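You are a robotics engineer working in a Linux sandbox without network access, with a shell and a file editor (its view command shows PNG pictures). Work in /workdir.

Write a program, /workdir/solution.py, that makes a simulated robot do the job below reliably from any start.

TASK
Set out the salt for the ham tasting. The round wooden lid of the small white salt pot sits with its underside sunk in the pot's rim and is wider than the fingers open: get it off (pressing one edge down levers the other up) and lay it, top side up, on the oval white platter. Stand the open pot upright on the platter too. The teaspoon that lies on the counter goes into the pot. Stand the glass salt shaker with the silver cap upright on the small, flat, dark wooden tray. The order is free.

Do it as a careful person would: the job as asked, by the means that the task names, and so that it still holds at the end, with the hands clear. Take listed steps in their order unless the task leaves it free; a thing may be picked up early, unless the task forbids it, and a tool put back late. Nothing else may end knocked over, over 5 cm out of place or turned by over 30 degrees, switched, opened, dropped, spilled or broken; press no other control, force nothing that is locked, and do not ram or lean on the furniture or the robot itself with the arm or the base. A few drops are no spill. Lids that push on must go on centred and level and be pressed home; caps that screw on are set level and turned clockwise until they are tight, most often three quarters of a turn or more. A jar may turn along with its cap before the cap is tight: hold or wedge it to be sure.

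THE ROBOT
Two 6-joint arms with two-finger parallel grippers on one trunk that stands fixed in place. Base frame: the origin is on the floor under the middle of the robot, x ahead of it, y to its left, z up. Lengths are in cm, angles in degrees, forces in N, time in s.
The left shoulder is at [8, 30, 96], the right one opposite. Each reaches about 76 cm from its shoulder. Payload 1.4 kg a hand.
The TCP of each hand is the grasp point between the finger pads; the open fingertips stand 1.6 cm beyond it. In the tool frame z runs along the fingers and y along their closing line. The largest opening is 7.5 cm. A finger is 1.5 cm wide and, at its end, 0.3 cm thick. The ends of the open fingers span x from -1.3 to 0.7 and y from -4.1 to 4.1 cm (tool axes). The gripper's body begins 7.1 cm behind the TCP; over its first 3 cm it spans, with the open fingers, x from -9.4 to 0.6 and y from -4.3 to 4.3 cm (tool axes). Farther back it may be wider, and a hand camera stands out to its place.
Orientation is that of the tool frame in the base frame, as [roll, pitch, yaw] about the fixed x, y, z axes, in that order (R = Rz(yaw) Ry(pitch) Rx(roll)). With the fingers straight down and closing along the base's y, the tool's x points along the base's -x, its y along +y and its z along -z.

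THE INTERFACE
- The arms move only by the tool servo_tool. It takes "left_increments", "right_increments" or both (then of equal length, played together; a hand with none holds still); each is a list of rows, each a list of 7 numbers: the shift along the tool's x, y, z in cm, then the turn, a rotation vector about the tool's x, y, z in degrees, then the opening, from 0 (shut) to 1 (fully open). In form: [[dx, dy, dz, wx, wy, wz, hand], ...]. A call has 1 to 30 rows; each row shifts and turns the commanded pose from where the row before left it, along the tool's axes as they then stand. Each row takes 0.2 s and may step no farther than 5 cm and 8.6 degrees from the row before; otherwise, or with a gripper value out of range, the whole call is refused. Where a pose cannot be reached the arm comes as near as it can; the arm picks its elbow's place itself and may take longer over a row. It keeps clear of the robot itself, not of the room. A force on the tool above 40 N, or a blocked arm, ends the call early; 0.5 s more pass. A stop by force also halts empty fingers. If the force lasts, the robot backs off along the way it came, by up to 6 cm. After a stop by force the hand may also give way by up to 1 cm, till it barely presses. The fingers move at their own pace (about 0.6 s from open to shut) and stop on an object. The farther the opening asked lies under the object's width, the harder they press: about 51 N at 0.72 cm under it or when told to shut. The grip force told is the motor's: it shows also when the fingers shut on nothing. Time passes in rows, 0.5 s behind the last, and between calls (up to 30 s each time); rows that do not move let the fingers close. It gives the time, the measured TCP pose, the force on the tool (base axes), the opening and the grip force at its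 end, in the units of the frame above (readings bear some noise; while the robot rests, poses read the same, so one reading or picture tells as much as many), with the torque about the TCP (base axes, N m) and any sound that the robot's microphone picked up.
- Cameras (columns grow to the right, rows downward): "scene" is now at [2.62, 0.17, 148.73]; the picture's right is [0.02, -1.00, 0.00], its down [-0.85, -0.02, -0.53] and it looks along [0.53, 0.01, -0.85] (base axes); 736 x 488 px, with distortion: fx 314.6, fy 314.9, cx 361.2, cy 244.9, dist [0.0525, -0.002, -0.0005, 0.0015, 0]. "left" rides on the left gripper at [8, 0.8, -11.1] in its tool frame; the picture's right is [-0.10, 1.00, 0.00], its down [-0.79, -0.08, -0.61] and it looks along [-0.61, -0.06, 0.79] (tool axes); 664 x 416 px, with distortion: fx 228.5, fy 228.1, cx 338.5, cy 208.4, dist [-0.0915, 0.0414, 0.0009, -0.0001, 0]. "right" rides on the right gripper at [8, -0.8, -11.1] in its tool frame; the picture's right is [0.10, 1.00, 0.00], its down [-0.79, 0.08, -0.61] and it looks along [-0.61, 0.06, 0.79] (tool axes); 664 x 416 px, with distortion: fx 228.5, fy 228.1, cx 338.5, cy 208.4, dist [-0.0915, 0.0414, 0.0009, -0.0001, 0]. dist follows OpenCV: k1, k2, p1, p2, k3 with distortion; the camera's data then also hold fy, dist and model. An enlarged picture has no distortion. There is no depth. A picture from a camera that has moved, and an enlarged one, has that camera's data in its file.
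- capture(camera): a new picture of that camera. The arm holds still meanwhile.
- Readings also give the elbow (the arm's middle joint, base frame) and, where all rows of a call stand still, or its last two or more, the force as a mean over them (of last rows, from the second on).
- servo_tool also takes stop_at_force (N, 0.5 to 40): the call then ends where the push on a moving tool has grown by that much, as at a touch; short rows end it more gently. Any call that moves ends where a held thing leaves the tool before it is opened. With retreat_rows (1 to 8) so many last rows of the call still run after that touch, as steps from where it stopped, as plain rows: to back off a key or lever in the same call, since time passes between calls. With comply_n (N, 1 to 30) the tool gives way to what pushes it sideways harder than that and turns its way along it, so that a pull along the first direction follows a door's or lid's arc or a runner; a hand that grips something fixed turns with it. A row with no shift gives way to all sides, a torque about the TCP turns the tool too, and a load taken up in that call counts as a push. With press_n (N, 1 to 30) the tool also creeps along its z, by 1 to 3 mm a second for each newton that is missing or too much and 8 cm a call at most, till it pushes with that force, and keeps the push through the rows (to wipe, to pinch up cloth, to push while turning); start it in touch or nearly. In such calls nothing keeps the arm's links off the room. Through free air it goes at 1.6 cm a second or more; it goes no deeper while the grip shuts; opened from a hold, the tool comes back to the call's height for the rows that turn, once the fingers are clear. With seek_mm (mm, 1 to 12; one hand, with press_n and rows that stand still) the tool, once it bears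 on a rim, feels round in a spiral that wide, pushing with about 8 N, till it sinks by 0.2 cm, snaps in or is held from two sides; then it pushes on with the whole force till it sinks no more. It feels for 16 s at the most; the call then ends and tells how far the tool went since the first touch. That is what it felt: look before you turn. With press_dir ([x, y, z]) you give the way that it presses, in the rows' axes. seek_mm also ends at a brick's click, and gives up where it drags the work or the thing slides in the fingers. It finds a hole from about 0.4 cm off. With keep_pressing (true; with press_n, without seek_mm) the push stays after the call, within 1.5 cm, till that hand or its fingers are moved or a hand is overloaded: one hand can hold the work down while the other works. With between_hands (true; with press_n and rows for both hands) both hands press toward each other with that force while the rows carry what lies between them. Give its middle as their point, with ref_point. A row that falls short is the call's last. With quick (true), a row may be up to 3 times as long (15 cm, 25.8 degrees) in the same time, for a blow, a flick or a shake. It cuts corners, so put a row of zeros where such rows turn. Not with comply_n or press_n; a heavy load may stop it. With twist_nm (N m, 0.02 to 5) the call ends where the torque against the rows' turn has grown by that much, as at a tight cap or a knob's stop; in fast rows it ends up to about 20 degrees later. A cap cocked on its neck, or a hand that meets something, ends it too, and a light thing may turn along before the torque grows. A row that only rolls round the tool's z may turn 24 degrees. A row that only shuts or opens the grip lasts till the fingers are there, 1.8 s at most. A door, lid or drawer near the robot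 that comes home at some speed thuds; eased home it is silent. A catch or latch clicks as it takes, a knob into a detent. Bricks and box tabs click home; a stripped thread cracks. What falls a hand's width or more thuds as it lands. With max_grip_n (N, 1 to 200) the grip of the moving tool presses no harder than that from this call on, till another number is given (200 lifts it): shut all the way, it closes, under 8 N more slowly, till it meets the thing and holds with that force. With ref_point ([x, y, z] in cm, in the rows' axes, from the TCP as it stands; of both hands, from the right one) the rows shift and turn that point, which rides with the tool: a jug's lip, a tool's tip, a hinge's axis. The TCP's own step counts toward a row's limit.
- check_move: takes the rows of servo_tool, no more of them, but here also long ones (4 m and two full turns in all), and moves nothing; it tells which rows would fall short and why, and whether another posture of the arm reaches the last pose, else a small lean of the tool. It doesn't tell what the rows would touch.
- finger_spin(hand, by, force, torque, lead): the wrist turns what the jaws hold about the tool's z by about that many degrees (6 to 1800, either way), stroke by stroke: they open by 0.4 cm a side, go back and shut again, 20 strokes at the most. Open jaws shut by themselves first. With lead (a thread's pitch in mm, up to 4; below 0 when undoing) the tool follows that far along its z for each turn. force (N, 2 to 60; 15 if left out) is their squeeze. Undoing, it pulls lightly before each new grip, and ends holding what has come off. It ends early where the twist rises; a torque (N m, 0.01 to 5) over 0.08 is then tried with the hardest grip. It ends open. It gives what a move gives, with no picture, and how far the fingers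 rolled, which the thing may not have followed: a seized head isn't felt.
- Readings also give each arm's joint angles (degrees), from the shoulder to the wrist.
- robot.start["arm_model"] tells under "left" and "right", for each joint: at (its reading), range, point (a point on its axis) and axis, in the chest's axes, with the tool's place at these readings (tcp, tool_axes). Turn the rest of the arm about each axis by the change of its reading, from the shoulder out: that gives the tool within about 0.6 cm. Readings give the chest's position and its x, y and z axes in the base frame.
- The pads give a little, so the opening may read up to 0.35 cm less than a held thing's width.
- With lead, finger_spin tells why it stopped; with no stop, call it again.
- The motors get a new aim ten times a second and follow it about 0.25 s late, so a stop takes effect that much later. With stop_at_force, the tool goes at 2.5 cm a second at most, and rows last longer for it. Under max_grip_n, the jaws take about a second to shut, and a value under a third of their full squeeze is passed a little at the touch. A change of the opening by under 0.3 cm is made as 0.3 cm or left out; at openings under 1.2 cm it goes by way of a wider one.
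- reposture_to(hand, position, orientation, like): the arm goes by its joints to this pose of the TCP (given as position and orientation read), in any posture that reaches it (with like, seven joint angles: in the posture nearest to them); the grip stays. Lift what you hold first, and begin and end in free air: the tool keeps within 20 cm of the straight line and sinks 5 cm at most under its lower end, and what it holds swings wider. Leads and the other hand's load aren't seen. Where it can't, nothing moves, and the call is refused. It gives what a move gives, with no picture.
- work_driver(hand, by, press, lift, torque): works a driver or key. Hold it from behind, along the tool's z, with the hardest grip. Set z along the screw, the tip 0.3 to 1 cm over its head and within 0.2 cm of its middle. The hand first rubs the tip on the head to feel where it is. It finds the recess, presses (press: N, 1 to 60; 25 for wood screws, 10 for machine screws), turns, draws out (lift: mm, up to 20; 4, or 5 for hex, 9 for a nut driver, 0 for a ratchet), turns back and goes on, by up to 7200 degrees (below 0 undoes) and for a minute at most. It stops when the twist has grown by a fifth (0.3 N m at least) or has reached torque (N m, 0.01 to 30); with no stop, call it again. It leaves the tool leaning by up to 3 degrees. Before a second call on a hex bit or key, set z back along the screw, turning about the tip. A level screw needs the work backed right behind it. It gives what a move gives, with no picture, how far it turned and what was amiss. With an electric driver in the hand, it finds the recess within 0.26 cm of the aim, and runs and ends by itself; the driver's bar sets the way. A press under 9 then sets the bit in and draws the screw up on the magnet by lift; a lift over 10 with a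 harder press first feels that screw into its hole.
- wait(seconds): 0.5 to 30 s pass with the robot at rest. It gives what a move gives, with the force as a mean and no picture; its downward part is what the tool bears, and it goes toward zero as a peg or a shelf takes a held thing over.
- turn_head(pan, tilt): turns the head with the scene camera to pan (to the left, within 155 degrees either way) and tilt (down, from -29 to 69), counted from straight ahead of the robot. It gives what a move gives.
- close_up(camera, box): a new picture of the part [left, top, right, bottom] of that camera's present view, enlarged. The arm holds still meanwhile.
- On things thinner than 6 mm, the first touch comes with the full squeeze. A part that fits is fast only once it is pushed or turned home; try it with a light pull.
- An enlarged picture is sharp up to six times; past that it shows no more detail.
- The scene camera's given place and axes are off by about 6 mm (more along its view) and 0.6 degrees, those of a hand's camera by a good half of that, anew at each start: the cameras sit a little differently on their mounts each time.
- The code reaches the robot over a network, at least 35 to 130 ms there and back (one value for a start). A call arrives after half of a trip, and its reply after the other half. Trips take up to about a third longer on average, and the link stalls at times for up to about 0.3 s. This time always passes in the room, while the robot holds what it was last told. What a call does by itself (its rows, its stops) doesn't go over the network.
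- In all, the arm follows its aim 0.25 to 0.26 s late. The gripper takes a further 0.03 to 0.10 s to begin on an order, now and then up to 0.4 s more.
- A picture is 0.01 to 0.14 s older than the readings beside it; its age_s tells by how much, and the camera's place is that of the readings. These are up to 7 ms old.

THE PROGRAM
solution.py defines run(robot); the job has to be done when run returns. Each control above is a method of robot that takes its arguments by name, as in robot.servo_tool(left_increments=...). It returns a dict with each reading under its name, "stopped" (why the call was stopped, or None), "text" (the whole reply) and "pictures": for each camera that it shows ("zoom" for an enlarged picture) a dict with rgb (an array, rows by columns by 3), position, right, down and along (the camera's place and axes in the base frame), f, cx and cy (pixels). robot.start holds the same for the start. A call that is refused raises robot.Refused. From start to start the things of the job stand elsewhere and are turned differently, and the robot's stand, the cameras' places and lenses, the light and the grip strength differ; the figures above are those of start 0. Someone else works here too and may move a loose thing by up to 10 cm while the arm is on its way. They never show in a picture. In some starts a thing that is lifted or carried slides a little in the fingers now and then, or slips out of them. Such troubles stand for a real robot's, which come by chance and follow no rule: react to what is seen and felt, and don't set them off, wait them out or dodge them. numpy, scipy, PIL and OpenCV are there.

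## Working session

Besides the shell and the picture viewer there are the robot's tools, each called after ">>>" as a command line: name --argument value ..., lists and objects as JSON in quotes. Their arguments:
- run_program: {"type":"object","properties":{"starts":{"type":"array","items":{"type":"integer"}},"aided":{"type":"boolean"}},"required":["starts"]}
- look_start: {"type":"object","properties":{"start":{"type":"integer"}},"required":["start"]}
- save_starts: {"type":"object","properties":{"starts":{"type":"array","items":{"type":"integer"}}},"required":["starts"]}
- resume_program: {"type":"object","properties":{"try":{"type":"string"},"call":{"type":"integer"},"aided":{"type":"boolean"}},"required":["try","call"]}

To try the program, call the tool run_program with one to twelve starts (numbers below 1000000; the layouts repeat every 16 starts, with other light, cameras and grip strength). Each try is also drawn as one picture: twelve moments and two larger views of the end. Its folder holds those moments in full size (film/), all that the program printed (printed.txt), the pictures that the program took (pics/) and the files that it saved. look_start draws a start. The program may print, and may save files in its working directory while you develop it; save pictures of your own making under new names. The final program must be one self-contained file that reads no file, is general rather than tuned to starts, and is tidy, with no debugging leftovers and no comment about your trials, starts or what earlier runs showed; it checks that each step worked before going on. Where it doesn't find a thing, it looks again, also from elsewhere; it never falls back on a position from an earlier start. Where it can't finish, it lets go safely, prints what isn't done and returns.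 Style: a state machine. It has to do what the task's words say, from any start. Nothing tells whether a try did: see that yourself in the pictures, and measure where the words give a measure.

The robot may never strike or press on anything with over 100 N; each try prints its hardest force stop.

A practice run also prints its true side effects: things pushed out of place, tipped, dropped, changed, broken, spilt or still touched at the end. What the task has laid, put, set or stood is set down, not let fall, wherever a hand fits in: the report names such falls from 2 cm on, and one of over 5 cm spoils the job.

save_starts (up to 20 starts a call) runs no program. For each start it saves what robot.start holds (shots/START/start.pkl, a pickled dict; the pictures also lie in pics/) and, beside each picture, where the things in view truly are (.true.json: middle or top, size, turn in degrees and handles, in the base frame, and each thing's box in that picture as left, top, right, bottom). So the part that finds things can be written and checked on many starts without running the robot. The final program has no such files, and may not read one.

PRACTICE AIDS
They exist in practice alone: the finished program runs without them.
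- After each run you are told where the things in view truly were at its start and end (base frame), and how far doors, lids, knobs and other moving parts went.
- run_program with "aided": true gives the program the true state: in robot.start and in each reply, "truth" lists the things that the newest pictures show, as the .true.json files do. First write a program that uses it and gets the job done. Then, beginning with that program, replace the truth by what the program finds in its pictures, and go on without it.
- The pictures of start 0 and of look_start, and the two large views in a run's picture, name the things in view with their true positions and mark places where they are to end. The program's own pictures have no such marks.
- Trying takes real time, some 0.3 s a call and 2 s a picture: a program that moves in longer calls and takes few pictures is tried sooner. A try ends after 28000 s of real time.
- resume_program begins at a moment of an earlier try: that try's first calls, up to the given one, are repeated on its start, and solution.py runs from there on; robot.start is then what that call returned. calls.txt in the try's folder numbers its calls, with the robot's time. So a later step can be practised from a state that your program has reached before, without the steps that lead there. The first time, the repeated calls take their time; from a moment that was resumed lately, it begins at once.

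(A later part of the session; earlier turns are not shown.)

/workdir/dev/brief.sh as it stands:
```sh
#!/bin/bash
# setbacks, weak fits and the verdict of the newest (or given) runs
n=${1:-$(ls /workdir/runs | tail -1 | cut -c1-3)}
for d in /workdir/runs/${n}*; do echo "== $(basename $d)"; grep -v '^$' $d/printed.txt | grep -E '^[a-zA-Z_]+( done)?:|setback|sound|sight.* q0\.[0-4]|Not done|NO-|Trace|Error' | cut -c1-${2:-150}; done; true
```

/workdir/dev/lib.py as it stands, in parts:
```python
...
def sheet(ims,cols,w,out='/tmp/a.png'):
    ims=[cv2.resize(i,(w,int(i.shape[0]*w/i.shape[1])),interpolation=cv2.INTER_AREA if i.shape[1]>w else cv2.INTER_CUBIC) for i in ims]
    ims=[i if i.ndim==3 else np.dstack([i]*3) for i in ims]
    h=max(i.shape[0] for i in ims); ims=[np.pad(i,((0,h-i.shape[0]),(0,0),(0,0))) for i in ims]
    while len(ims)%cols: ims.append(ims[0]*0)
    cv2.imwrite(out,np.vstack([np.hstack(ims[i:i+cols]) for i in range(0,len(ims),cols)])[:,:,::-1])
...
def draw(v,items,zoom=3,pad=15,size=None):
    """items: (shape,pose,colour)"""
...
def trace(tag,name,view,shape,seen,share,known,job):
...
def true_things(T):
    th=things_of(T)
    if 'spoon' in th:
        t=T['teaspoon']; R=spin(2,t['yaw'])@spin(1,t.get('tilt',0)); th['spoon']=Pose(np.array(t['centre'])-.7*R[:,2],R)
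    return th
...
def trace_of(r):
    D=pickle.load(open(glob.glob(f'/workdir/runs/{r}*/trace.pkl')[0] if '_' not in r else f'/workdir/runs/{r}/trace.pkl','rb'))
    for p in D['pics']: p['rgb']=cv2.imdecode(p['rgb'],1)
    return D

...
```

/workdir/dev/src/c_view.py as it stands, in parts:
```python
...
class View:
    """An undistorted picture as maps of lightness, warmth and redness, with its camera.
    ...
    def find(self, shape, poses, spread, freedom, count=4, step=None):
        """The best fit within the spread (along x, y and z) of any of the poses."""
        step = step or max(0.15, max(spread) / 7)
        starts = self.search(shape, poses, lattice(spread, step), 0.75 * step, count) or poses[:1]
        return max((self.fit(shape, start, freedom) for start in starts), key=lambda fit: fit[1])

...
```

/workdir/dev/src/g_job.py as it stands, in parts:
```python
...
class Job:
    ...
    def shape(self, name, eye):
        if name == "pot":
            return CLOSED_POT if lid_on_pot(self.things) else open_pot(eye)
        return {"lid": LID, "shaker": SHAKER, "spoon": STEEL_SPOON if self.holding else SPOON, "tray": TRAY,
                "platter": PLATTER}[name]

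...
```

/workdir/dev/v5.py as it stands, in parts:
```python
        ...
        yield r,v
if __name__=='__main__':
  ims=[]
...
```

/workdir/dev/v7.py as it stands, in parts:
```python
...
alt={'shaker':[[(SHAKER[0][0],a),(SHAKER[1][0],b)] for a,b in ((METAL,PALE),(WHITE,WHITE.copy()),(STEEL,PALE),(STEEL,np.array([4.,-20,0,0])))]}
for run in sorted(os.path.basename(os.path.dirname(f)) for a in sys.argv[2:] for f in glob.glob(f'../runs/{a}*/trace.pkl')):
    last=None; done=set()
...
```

>>> run_program --starts '[35,36,37,41,42]' --aided true

```text
start 35: the program ran to its end; ended at 289 s after 168 calls; force stops 0; side effects: none; picture: runs/020_start35/film.png
truly, at the start (base frame, cm): salt bowl lid middle [50.0, 4.2, 96.4], turned -90.0 degrees; serving platter middle [69.5, -12.8, 91.4], turned -90.0 degrees; teaspoon middle [44.6, -7.1, 90.7], turned 13.0 degrees; salt bowl middle [50.0, 4.2, 93.0], turned -90.0 degrees; salt shaker middle [52.5, -22.2, 96.1], turned 124.0 degrees; mill tray middle [47.9, -34.8, 90.4], turned -81.0 degrees; salt shaker cap middle [52.5, -22.2, 102.6], turned 124.0 degrees; hob four zone key middle [45.8, 53.8, 90.6], slid to -0.0 (shut 0.0, open 0.2); hob three zone key middle [45.8, 57.8, 90.6], slid to -0.0 (shut 0.0, open 0.2)
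truly, at the end (base frame, cm): salt bowl lid middle [71.0, -4.8, 91.8], turned -103.0 degrees; serving platter middle [69.5, -12.8, 91.4], turned -90.0 degrees; teaspoon middle [65.8, -20.2, 95.5], turned 57.0 degrees; salt bowl middle [67.4, -17.7, 93.6], turned -96.0 degrees; salt shaker middle [48.1, -34.5, 97.0], turned 109.0 degrees; mill tray middle [47.9, -34.8, 90.4], turned -81.0 degrees; hob four zone key middle [45.8, 53.8, 90.6], slid to -0.0 (shut 0.0, open 0.2); hob three zone key middle [45.8, 57.8, 90.6], slid to -0.0 (shut 0.0, open 0.2); salt shaker cap middle [48.1, -34.5, 103.5], turned 109.0 degrees; hob two zone key middle [45.8, 61.8, 90.6], slid to -0.0 (shut 0.0, open 0.2); hob one zone key middle [45.8, 65.8, 90.6], slid to -0.0 (shut 0.0, open 0.2)
truly, parts that move: hob four zone key slides from 0 (shut) to 2 (open) mm: -0 at the start, -0 to -0 on the way, -0 at the end; hob three zone key slides from 0 (shut) to 2 (open) mm: -0 at the start, -0 to -0 on the way, -0 at the end; hob two zone key slides from 0 (shut) to 2 (open) mm: -0 at the start, -0 to -0 on the way, -0 at the end; hob one zone key slides from 0 (shut) to 2 (open) mm: -0 at the start, -0 to -0 on the way, -0 at the end; hob plus key slides from 0 (shut) to 2 (open) mm: -0 at the start, -0 to -0 on the way, -0 at the end; hob minus key slides from 0 (shut) to 2 (open) mm: -0 at the start, -0 to -0 on the way, -0 at the end; linen top drawer slides from 0 (shut) to 410 (open) mm: 0 at the start, 0 to 0 on the way, 0 at the end

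start 36: the program ran to its end; ended at 262 s after 160 calls; force stops 0; side effects: none; picture: runs/020_start36/film.png
truly, at the start (base frame, cm): salt bowl lid middle [45.0, 13.1, 96.4], turned -90.0 degrees; serving platter middle [64.5, -3.9, 91.4], turned -90.0 degrees; teaspoon middle [39.9, -2.2, 90.7], turned 35.0 degrees; salt bowl middle [45.0, 13.1, 93.0], turned -90.0 degrees; salt shaker middle [39.4, -12.8, 96.1], turned -5.0 degrees; mill tray middle [50.1, -33.4, 90.4], turned 34.0 degrees; hob three zone key middle [40.8, 52.8, 90.6], slid to -0.0 (shut 0.0, open 0.2); hob two zone key middle [40.8, 56.8, 90.6], slid to -0.0 (shut 0.0, open 0.2); hob one zone key middle [40.8, 60.8, 90.6], slid to -0.0 (shut 0.0, open 0.2); salt shaker cap middle [39.4, -12.8, 102.6], turned -5.0 degrees; hob top drawer middle [54.3, 62.0, 71.1], slid to 0.0 (shut 0.0, open 41.0)
truly, at the end (base frame, cm): salt bowl lid middle [64.2, 3.4, 91.7], turned -75.0 degrees; serving platter middle [64.5, -3.9, 91.4], turned -90.0 degrees; teaspoon middle [62.4, -11.5, 95.3], turned 75.0 degrees; salt bowl middle [63.1, -9.3, 93.6], turned -98.0 degrees; salt shaker middle [50.6, -33.4, 97.0], turned -36.0 degrees; mill tray middle [50.1, -33.4, 90.4], turned 34.0 degrees; hob four zone key middle [40.8, 48.8, 90.6], slid to -0.0 (shut 0.0, open 0.2); hob three zone key middle [40.8, 52.8, 90.6], slid to -0.0 (shut 0.0, open 0.2); hob two zone key middle [40.8, 56.8, 90.6], slid to -0.0 (shut 0.0, open 0.2); salt shaker cap middle [50.6, -33.4, 103.5], turned -36.0 degrees
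truly, parts that move: hob three zone key slides from 0 (shut) to 2 (open) mm: -0 at the start, -0 to -0 on the way, -0 at the end; hob two zone key slides from 0 (shut) to 2 (open) mm: -0 at the start, -0 to -0 on the way, -0 at the end; hob one zone key slides from 0 (shut) to 2 (open) mm: -0 at the start, -0 to -0 on the way, -0 at the end; hob top drawer slides from 0 (shut) to 410 (open) mm: 0 at the start, 0 to 0 on the way, 0 at the end; hob four zone key slides from 0 (shut) to 2 (open) mm: -0 at the start, -0 to -0 on the way, -0 at the end; hob plus key slides from 0 (shut) to 2 (open) mm: -0 at the start, -0 to -0 on the way, -0 at the end; hob minus key slides from 0 (shut) to 2 (open) mm: -0 at the start, -0 to -0 on the way, -0 at the end; hob power key slides from 0 (shut) to 2 (open) mm: -0 at the start, -0 to -0 on the way, -0 at the end

start 37: the program ran to its end; ended at 277 s after 163 calls; force stops 0; side effects: none; picture: runs/020_start37/film.png
truly, at the start (base frame, cm): salt bowl lid middle [46.9, 32.0, 96.4], turned -90.0 degrees; serving platter middle [66.4, 15.0, 91.4], turned -90.0 degrees; teaspoon middle [45.7, 18.5, 90.7], turned -135.0 degrees; salt bowl middle [46.9, 32.0, 93.0], turned -90.0 degrees; salt shaker middle [45.0, 3.3, 96.1], turned 64.0 degrees; mill tray middle [57.1, -14.3, 90.4], turned -18.0 degrees; hob four zone key middle [45.8, 73.8, 90.6], slid to -0.0 (shut 0.0, open 0.2); hob two zone key middle [45.8, 81.8, 90.6], slid to -0.0 (shut 0.0, open 0.2); hob one zone key middle [45.8, 85.8, 90.6], slid to -0.0 (shut 0.0, open 0.2); hob plus key middle [45.8, 91.8, 90.6], slid to -0.0 (shut 0.0, open 0.2); salt shaker cap middle [45.0, 3.3, 102.6], turned 64.0 degrees; hob minus key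 middle [45.8, 95.8, 90.6], slid to -0.0 (shut 0.0, open 0.2); hob power key middle [45.8, 99.8, 90.6], slid to -0.0 (shut 0.0, open 0.2)
truly, at the end (base frame, cm): salt bowl lid middle [67.2, 6.4, 91.9], turned -120.0 degrees; serving platter middle [66.4, 15.0, 91.4], turned -90.0 degrees; teaspoon middle [64.3, 18.1, 95.4], turned 145.0 degrees; salt bowl middle [62.7, 19.6, 93.6], turned -126.0 degrees; salt shaker middle [57.5, -14.1, 97.0], turned 37.0 degrees; mill tray middle [57.1, -14.3, 90.4], turned -18.0 degrees; hob four zone key middle [45.8, 73.8, 90.6], slid to -0.0 (shut 0.0, open 0.2)
truly, parts that move: hob four zone key slides from 0 (shut) to 2 (open) mm: -0 at the start, -0 to -0 on the way, -0 at the end; hob two zone key slides from 0 (shut) to 2 (open) mm: -0 at the start, -0 to -0 on the way, -0 at the end; hob one zone key slides from 0 (shut) to 2 (open) mm: -0 at the start, -0 to -0 on the way, -0 at the end; hob plus key slides from 0 (shut) to 2 (open) mm: -0 at the start, -0 to -0 on the way, -0 at the end; hob minus key slides from 0 (shut) to 2 (open) mm: -0 at the start, -0 to -0 on the way, -0 at the end; hob power key slides from 0 (shut) to 2 (open) mm: -0 at the start, -0 to -0 on the way, -0 at the end; linen top drawer slides from 0 (shut) to 410 (open) mm: 0 at the start, 0 to 0 on the way, 0 at the end; hob three zone key slides from 0 (shut) to 2 (open) mm: -0 at the start, -0 to -0 on the way, -0 at the end

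start 41: the program ran to its end; ended at 319 s after 166 calls; force stops 0; side effects: none; picture: runs/020_start41/film.png
truly, at the start (base frame, cm): salt bowl lid middle [40.0, 16.1, 96.4], turned -90.0 degrees; serving platter middle [59.5, -0.9, 91.4], turned -90.0 degrees; teaspoon middle [37.1, -11.3, 90.7], turned -157.0 degrees; salt bowl middle [40.0, 16.1, 93.0], turned -90.0 degrees; salt shaker middle [41.2, -20.1, 96.1], turned -15.0 degrees; mill tray middle [58.9, -33.0, 90.4], turned 52.0 degrees; hob four zone key middle [35.8, 53.8, 90.6], slid to -0.0 (shut 0.0, open 0.2); hob three zone key middle [35.8, 57.8, 90.6], slid to -0.0 (shut 0.0, open 0.2); salt shaker cap middle [41.2, -20.1, 102.6], turned -15.0 degrees; hob two zone key middle [35.8, 61.8, 90.6], slid to -0.0 (shut 0.0, open 0.2); hob one zone key middle [35.8, 65.8, 90.6], slid to -0.0 (shut 0.0, open 0.2); spoon rest middle [71.3, 28.5, 91.0], turned -90.0 degrees
truly, at the end (base frame, cm): salt bowl lid middle [59.7, -8.1, 91.7], turned -119.0 degrees; serving platter middle [59.5, -0.8, 91.4], turned -89.0 degrees; teaspoon middle [62.9, 3.7, 95.2], turned -179.0 degrees; salt bowl middle [60.1, 4.4, 93.6], turned -128.0 degrees; salt shaker middle [59.7, -33.3, 97.0], turned -33.0 degrees; mill tray middle [58.9, -33.0, 90.4], turned 52.0 degrees; salt shaker cap middle [59.7, -33.3, 103.5], turned -33.0 degrees
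truly, parts that move: hob four zone key slides from 0 (shut) to 2 (open) mm: -0 at the start, -0 to -0 on the way, -0 at the end; hob three zone key slides from 0 (shut) to 2 (open) mm: -0 at the start, -0 to -0 on the way, -0 at the end; hob two zone key slides from 0 (shut) to 2 (open) mm: -0 at the start, -0 to -0 on the way, -0 at the end; hob one zone key slides from 0 (shut) to 2 (open) mm: -0 at the start, -0 to -0 on the way, -0 at the end; hob plus key slides from 0 (shut) to 2 (open) mm: -0 at the start, -0 to -0 on the way, -0 at the end; hob minus key slides from 0 (shut) to 2 (open) mm: -0 at the start, -0 to -0 on the way, -0 at the end; hob power key slides from 0 (shut) to 2 (open) mm: -0 at the start, -0 to -0 on the way, -0 at the end; linen top drawer slides from 0 (shut) to 410 (open) mm: 0 at the start, 0 to 0 on the way, 0 at the end

start 42: the program ran to its end; ended at 282 s after 179 calls; force stops 0; side effects: none; picture: runs/020_start42/film.png
truly, at the start (base frame, cm): salt bowl lid middle [50.0, -11.9, 96.4], turned -90.0 degrees; serving platter middle [69.5, -28.9, 91.4], turned -90.0 degrees; teaspoon middle [48.6, -33.5, 90.7], turned 160.0 degrees; salt bowl middle [50.0, -11.9, 93.0], turned -90.0 degrees; salt shaker middle [43.2, -43.1, 96.1], turned 95.0 degrees; mill tray middle [48.5, -55.2, 90.4], turned -71.0 degrees; hob four zone key middle [45.8, 33.8, 90.6], slid to -0.0 (shut 0.0, open 0.2); hob two zone key middle [45.8, 41.8, 90.6], slid to -0.0 (shut 0.0, open 0.2); hob one zone key middle [45.8, 45.8, 90.6], slid to -0.0 (shut 0.0, open 0.2); hob plus key middle [45.8, 51.8, 90.6], slid to -0.0 (shut 0.0, open 0.2); hob minus key middle [45.8, 55.8, 90.6], slid to -0.0 (shut 0.0, open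 0.2); hob power key middle [45.8, 59.8, 90.6], slid to -0.0 (shut 0.0, open 0.2); hob top drawer middle [59.3, 47.0, 71.1], slid to 0.0 (shut 0.0, open 41.0); linen top drawer middle [56.9, -28.5, 58.0], slid to 0.0 (shut 0.0, open 41.0)
truly, at the end (base frame, cm): salt bowl lid middle [69.0, -21.8, 91.7], turned -108.0 degrees; serving platter middle [69.5, -28.9, 91.4], turned -90.0 degrees; teaspoon middle [71.4, -33.2, 95.6], turned -149.0 degrees; salt bowl middle [68.8, -34.7, 93.6], turned -81.0 degrees; salt shaker middle [49.3, -55.8, 97.0], turned 83.0 degrees; mill tray middle [48.5, -55.2, 90.4], turned -71.0 degrees; salt shaker cap middle [49.3, -55.8, 103.5], turned 83.0 degrees; hob one zone key middle [45.8, 45.8, 90.6], slid to -0.0 (shut 0.0, open 0.2); hob plus key middle [45.8, 51.8, 90.6], slid to -0.0 (shut 0.0, open 0.2); hob two zone key middle [45.8, 41.8, 90.6], slid to -0.0 (shut 0.0, open 0.2); hob minus key middle [45.8, 55.8, 90.6], slid to -0.0 (shut 0.0, open 0.2); hob three zone key middle [45.8, 37.8, 90.6], slid to -0.0 (shut 0.0, open 0.2); hob power key middle [45.8, 59.8, 90.6], slid to -0.0 (shut 0.0, open 0.2); hob four zone key middle [45.8, 33.8, 90.6], slid to -0.0 (shut 0.0, open 0.2)
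truly, parts that move: hob four zone key slides from 0 (shut) to 2 (open) mm: -0 at the start, -0 to -0 on the way, -0 at the end; hob two zone key slides from 0 (shut) to 2 (open) mm: -0 at the start, -0 to -0 on the way, -0 at the end; hob one zone key slides from 0 (shut) to 2 (open) mm: -0 at the start, -0 to -0 on the way, -0 at the end; hob plus key slides from 0 (shut) to 2 (open) mm: -0 at the start, -0 to -0 on the way, -0 at the end; hob minus key slides from 0 (shut) to 2 (open) mm: -0 at the start, -0 to -0 on the way, -0 at the end; hob power key slides from 0 (shut) to 2 (open) mm: -0 at the start, -0 to -0 on the way, -0 at the end; hob top drawer slides from 0 (shut) to 410 (open) mm: 0 at the start, 0 to 0 on the way, 0 at the end; linen top drawer slides from 0 (shut) to 410 (open) mm: 0 at the start, 0 to 0 on the way, 0 at the end
```

```bash
cd /workdir/dev; ./brief.sh
```

```text
== 020_start35
survey t288 c168 plat 0.86 shak 0.88 pot 0.80 dipp 0.80 lid 0.54- spoo 0.43- tray 0.88 plat 0.92 shak 0.82 pot 0.76 dipp 0.73 lid 0.48- spoo 0.49- tra
Not done: the lid is not on the platter
== 020_start36
== 020_start37
== 020_start41
  sight spoon t143 c75 q0.16 d [ 2.73 -4.44  1.9 ] rot [-6. -5. -3.] gap 3.01 poon [ 39.8 -17.9  90.7] t18
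take_spoon: the spoon is not where it was seen
  setback t143 c75 tcp [ 35.78 -12.48  97.4 ] lag [0.24 0.24 0.  ] gap 3.01 poon [ 39.8 -17.9  90.7] t18
== 020_start42
survey t282 c179 plat 0.98 shak 0.77 pot 0.57 dipp 0.49- lid 0.76 spoo 0.38- tray 0.91 plat 0.99 shak 0.38- pot 0.56 dipp 0.55- lid 0.75 spoo 0.43- tr
Not done: the spoon is not in the pot
```

```bash
cd /workdir/dev; python - <<'E'
from lib import *
ims=[]
for r in ('020_start35','020_start42'):
    D=trace_of(r)
    ims+=[np.clip(255*(p['rgb']/255)**.7,0,255).astype(np.uint8) for p in D['pics'] if p['rgb'].shape[1]!=664 and p.get('dist') is None][-3:]
print([i.shape for i in ims])
sheet(ims,3,660)
E
grep -v '^$' ../runs/020_start35/printed.txt | cut -c1-330; grep -v '^$' ../runs/020_start42/printed.txt | grep survey | cut -c1-330
```

```text
[(486, 736, 3), (486, 736, 3), (486, 736, 3), (486, 736, 3), (486, 736, 3), (486, 736, 3)]
survey t16 c11 plat 0.82 shak 0.83 open 0.36- pot 0.87 spoo 0.98 tray 0.87 | err 1.1 1.0 1.0 1.2 1.1/0 1.2
      bowl [50.   4.2 93. ] t0 |  lid [50.   4.2 96.4] t0 | poon [44.6 -7.1 90.7] t0 | aker [ 52.5 -22.2  96.1] t0 | tray [ 47.9 -34.8  90.4] t0 | tter [ 69.5 -12.8  91.4] t0
  sight shaker t32 c13 q0.74 d [-0.77 -1.11 -1.29] rot [-0.  3. -2.] gap 7.50 aker [ 52.5 -22.2  96.1] t0
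  sight shaker t37 c18 q0.71 d [-0.11 -0.28  0.04] rot [ 0.  1. -0.] gap 7.50 aker [ 52.5 -22.2  96.1] t0
  held shaker t44 c24 q0.80 d [ 0.04 -0.04  0.21] rot [ 1. -1. -1.] gap 4.44 -> [ 52.7 -21.2  98.3] t2 aker [ 52.4 -22.1  98.4] t2
  held shaker t50 c28 q0.82 d [-0.11  0.05  0.21] rot [ 0.  2. -1.] gap 4.44 -> [ 44.3 -33.6  99.5] t4 aker [ 44.  -34.8  99.7] t3
  sight tray t50 c28 q0.71 d [-0.    0.5   0.03] rot [0. 0. 1.] gap 4.44 tray [ 47.9 -34.8  90.4] t0
survey t72 c44 plat 0.91 shak 0.86 open 0.37- pot 0.87 spoo 0.96 tray 0.84 | err 1.2 1.1 1.0 1.2 1.1/-0 1.2
      bowl [50.   4.2 93. ] t0 |  lid [50.   4.2 96.4] t0 | poon [44.6 -7.1 90.7] t0 | aker [ 48.1 -34.5  97. ] t0 | tray [ 47.9 -34.8  90.4] t0 | tter [ 69.5 -12.8  91.4] t0
  sight pot t84 c47 q0.90 d [-0.47 -1.17 -1.39] rot [-1.  2. -1.] gap 4.00 bowl [50.   4.2 93. ] t0
  sight pot t89 c52 q0.90 d [-0.03 -0.04 -0.06] rot [-0.  0. -0.] gap 4.00 bowl [50.   4.2 93. ] t0
  held lid t105 c64 q0.64 d [-0.09 -0.17  0.11] rot [-1. -1. -2.] gap 1.12 -> [ 51.4   5.6 100.2] t17  lid [52.1  5.6 99.5] t19
  held lid t109 c67 q0.92 d [-0.1  -0.    0.15] rot [-1. -1. -0.] gap 1.10 -> [66.2 -6.4 96.9] t15  lid [66.7 -6.5 96.2] t18
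  sight platter t109 c67 q1.00 d [ 0.3  -0.02  0.37] rot [-2. -1.  1.] gap 1.10 tter [ 69.5 -12.8  91.4] t0
survey t136 c84 plat 0.89 shak 0.86 pot 0.82 dipp 0.52- lid 0.56 spoo 0.97 tray 0.89 | err 1.2 1.0 1.0 2.5 1.1/0 1.2
      bowl [51.4  5.2 93. ] t0 |  lid [71.  -4.8 91.8] t5 | poon [44.6 -7.1 90.7] t0 | aker [ 48.1 -34.5  97. ] t0 | tray [ 47.9 -34.8  90.4] t0 | tter [ 69.5 -12.8  91.4] t0
  sight spoon t148 c87 q0.98 d [-0.65 -1.34  0.71] rot [-3. -1. -0.] gap 3.00 poon [44.6 -7.1 90.7] t0
  sight spoon t151 c90 q0.95 d [-0.   -0.09  0.05] rot [-0. -0.  0.] gap 3.00 poon [44.6 -7.1 90.7] t0
  held spoon t164 c102 q0.91 d [0.09 0.   0.03] rot [-0. -1.  0.] gap 0.56 -> [45.1 -6.  92.2] t1 poon [44.5 -6.8 92.2] t1
  held spoon t173 c107 q0.58 d [-0.06  0.12 -0.  ] rot [0. 1. 1.] gap 0.56 -> [ 52.1   6.3 102.1] t41 poon [ 51.3   5.2 102.3] t42
  sight pot t173 c107 q0.79 d [-0.19  0.1  -0.02] rot [-0.  1. -0.] gap 0.56 bowl [51.4  5.2 93. ] t0
survey t195 c119 plat 0.91 shak 0.88 pot 0.84 dipp 0.87 lid 0.56 spoo 0.41- tray 0.91 | err 1.2 1.0 1.0 2.5 1.0/-1 1.2
      bowl [51.4  5.2 93. ] t0 |  lid [71.  -4.8 91.8] t5 | poon [49.9  2.4 95. ] t31 | aker [ 48.1 -34.5  97. ] t0 | tray [ 47.9 -34.8  90.4] t0 | tter [ 69.5 -12.8  91.4] t0
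  sight pot t211 c122 q0.97 d [-0.25 -1.76 -0.83] rot [-2.  2. -2.] gap 3.60 bowl [51.4  5.2 93. ] t0
  sight pot t215 c126 q0.98 d [ 0.09 -0.29  0.05] rot [ 0.  0. -0.] gap 3.60 bowl [51.4  5.2 93. ] t0
  held pot t227 c136 q0.95 d [-0.05  0.08  0.35] rot [-0. -5.  6.] gap 0.96 -> [52.1  6.5 94.5] t5 bowl [51.   5.8 94.5] t6
  held pot t240 c143 q0.76 d [-0.12  0.01 -0.24] rot [-0.  1.  1.] gap 0.96 -> [ 60.8 -21.   98. ] t8 bowl [ 60.3 -22.   97.9] t7
  sight platter t240 c143 q1.00 d [-1.37  1.19  0.33] rot [ 0. -0.  2.] gap 0.96 tter [ 69.5 -12.8  91.4] t0
survey t288 c168 plat 0.86 shak 0.88 pot 0.80 dipp 0.80 lid 0.54- spoo 0.43- tray 0.88 plat 0.92 shak 0.82 pot 0.76 dipp 0.73 lid 0.48- spoo 0.49- tray 0.71 plat 0.68 shak 0.86 pot 0.68 dipp 0.67 lid 0.29- spoo 0.23- tray 0.95 | err 1.2 1.1 1.0 NO-lid 3.0/-83 1.2
      bowl [ 67.4 -17.7  93.6] t0 |  lid [71.  -4.8 91.8] t5 | poon [ 65.8 -20.2  95.5] t31 | aker [ 48.1 -34.5  97. ] t0 | tray [ 47.9 -34.8  90.4] t0 | tter [ 69.5 -12.8  91.4] t0
Not done: the lid is not on the platter
survey t16 c11 plat 1.00 shak 0.95 open 0.36- pot 0.87 spoo 1.00 tray 0.93 | err 1.3 1.0 0.4 0.8 0.9/0 0.8
survey t67 c43 plat 1.00 shak 0.77 open 0.37- pot 0.91 spoo 0.99 tray 0.88 | err 1.3 0.9 1.6 0.8 0.9/0 0.8
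survey t122 c80 plat 0.99 shak 0.76 pot 0.79 dipp 0.57- lid 0.75 spoo 0.99 tray 0.90 | err 1.2 0.9 1.7 1.4 0.9/0 0.8
survey t184 c124 plat 0.99 shak 0.78 pot 0.78 dipp 0.87 lid 0.75 spoo 0.36- tray 0.87 | err 1.2 1.0 1.7 1.4 1.6/-2 0.8
survey t282 c179 plat 0.98 shak 0.77 pot 0.57 dipp 0.49- lid 0.76 spoo 0.38- tray 0.91 plat 0.99 shak 0.38- pot 0.56 dipp 0.55- lid 0.75 spoo 0.43- tray 0.62 plat 0.77 shak 0.68 pot 0.58 dipp 0.59- lid 0.49- spoo 0.48- tray 0.93 | err 1.2 1.0 1.8 1.4 NO-spoon 1.2
```

View /tmp/a.png

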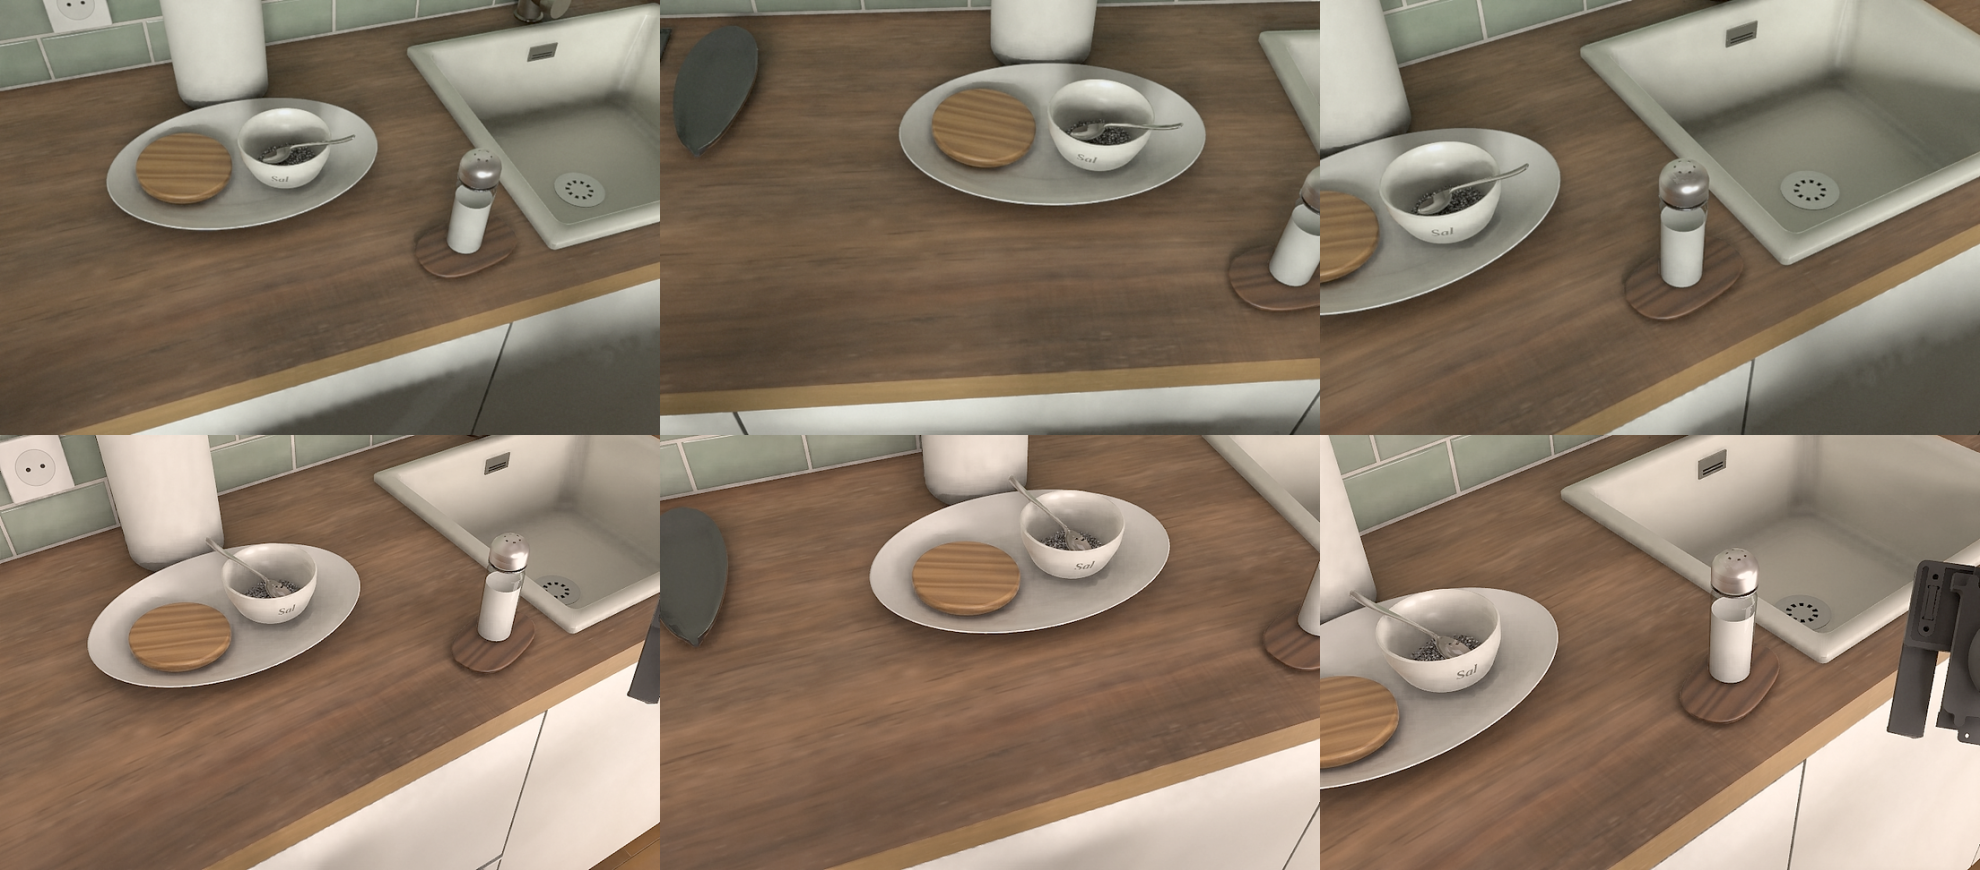

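```bash
cd /workdir/dev; cat > h4.py <<'E'
from lib import *
import os
def surveys(*pre):
    for run in sorted(os.path.basename(os.path.dirname(f)) for a in pre for f in glob.glob(f'../runs/{a}*/trace.pkl')):
        D=trace_of(run); P=D['pics']
        for k,r in enumerate([r for r in D['recs'] if r['tag']=='survey']):
            i=r['pic']; z=[]
            while i>=0 and P[i]['rgb'].shape[1]!=664:
                if P[i].get('dist') is None: z.append(P[i])
                i-=1
            yield run,k,z[::-1],r['T']
if __name__=='__main__':
    ims=[];res={}
    for run,k,z,T in surveys('018','019','020'):
        tt=true_things(T)
        if T['salt bowl lid']['centre'][2]>94: continue
        v=View(z[0],100); o=[]
        for i,(sh,fr) in enumerate(((LID,STANDING),(LID,[1,1,1,6,6,0]),(LID[:1],STANDING),(LID[:1],[1,1,1,6,6,0]))):
            p,s=v.find(sh,[tt['lid']],(2,2,0),fr,3); p2,s2=v.fit(sh,p,fr); o.append((s,s2)); res.setdefault(i,[]).append(s2)
            if i==1 and k==2: ims.append(draw(v,[(sh,p2,(0,255,0))],size=300))
        if k==2: print(run,k,T['salt bowl lid'].get('tilt'),np.array(o).ravel())
    for i,a in res.items(): print(i,np.sort(a)[:8])
    sheet(ims,5,300)
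E
python h4.py
```

```text
018_start32 2 3 [0.73 0.72 0.87 0.87 0.82 0.82 1.   1.  ]
018_start33 2 3 [0.71 0.72 0.87 0.87 0.81 0.84 1.   1.  ]
019_start34 2 2 [0.87 0.87 0.87 0.87 1.   1.   1.   1.  ]
019_start35 2 5 [0.56 0.57 0.85 0.85 0.57 0.56 0.97 0.97]
019_start36 2 3 [0.75 0.75 0.8  0.8  0.86 0.82 0.93 0.93]
019_start38 2 3 [0.68 0.69 0.87 0.87 0.79 0.79 1.   1.  ]
019_start39 2 3 [0.78 0.85 0.87 0.87 0.95 1.   1.   1.  ]
019_start40 2 4 [0.68 0.68 0.84 0.84 0.74 0.74 0.96 0.96]
020_start35 2 5 [0.53 0.56 0.86 0.85 0.61 0.66 0.98 0.98]
020_start36 2 3 [0.77 0.74 0.83 0.84 0.88 0.82 0.96 0.94]
020_start37 2 5 [0.6  0.59 0.87 0.87 0.68 0.69 1.   1.  ]
020_start41 2 3 [0.62 0.74 0.87 0.87 0.8  0.91 1.   1.  ]
020_start42 2 3 [0.76 0.75 0.87 0.87 0.88 0.87 1.   1.  ]
0 [0.5  0.53 0.54 0.54 0.54 0.54 0.55 0.56]
1 [0.78 0.8  0.8  0.8  0.81 0.82 0.82 0.83]
2 [0.52 0.55 0.56 0.56 0.61 0.63 0.64 0.66]
3 [0.91 0.93 0.93 0.93 0.94 0.94 0.94 0.96]
```

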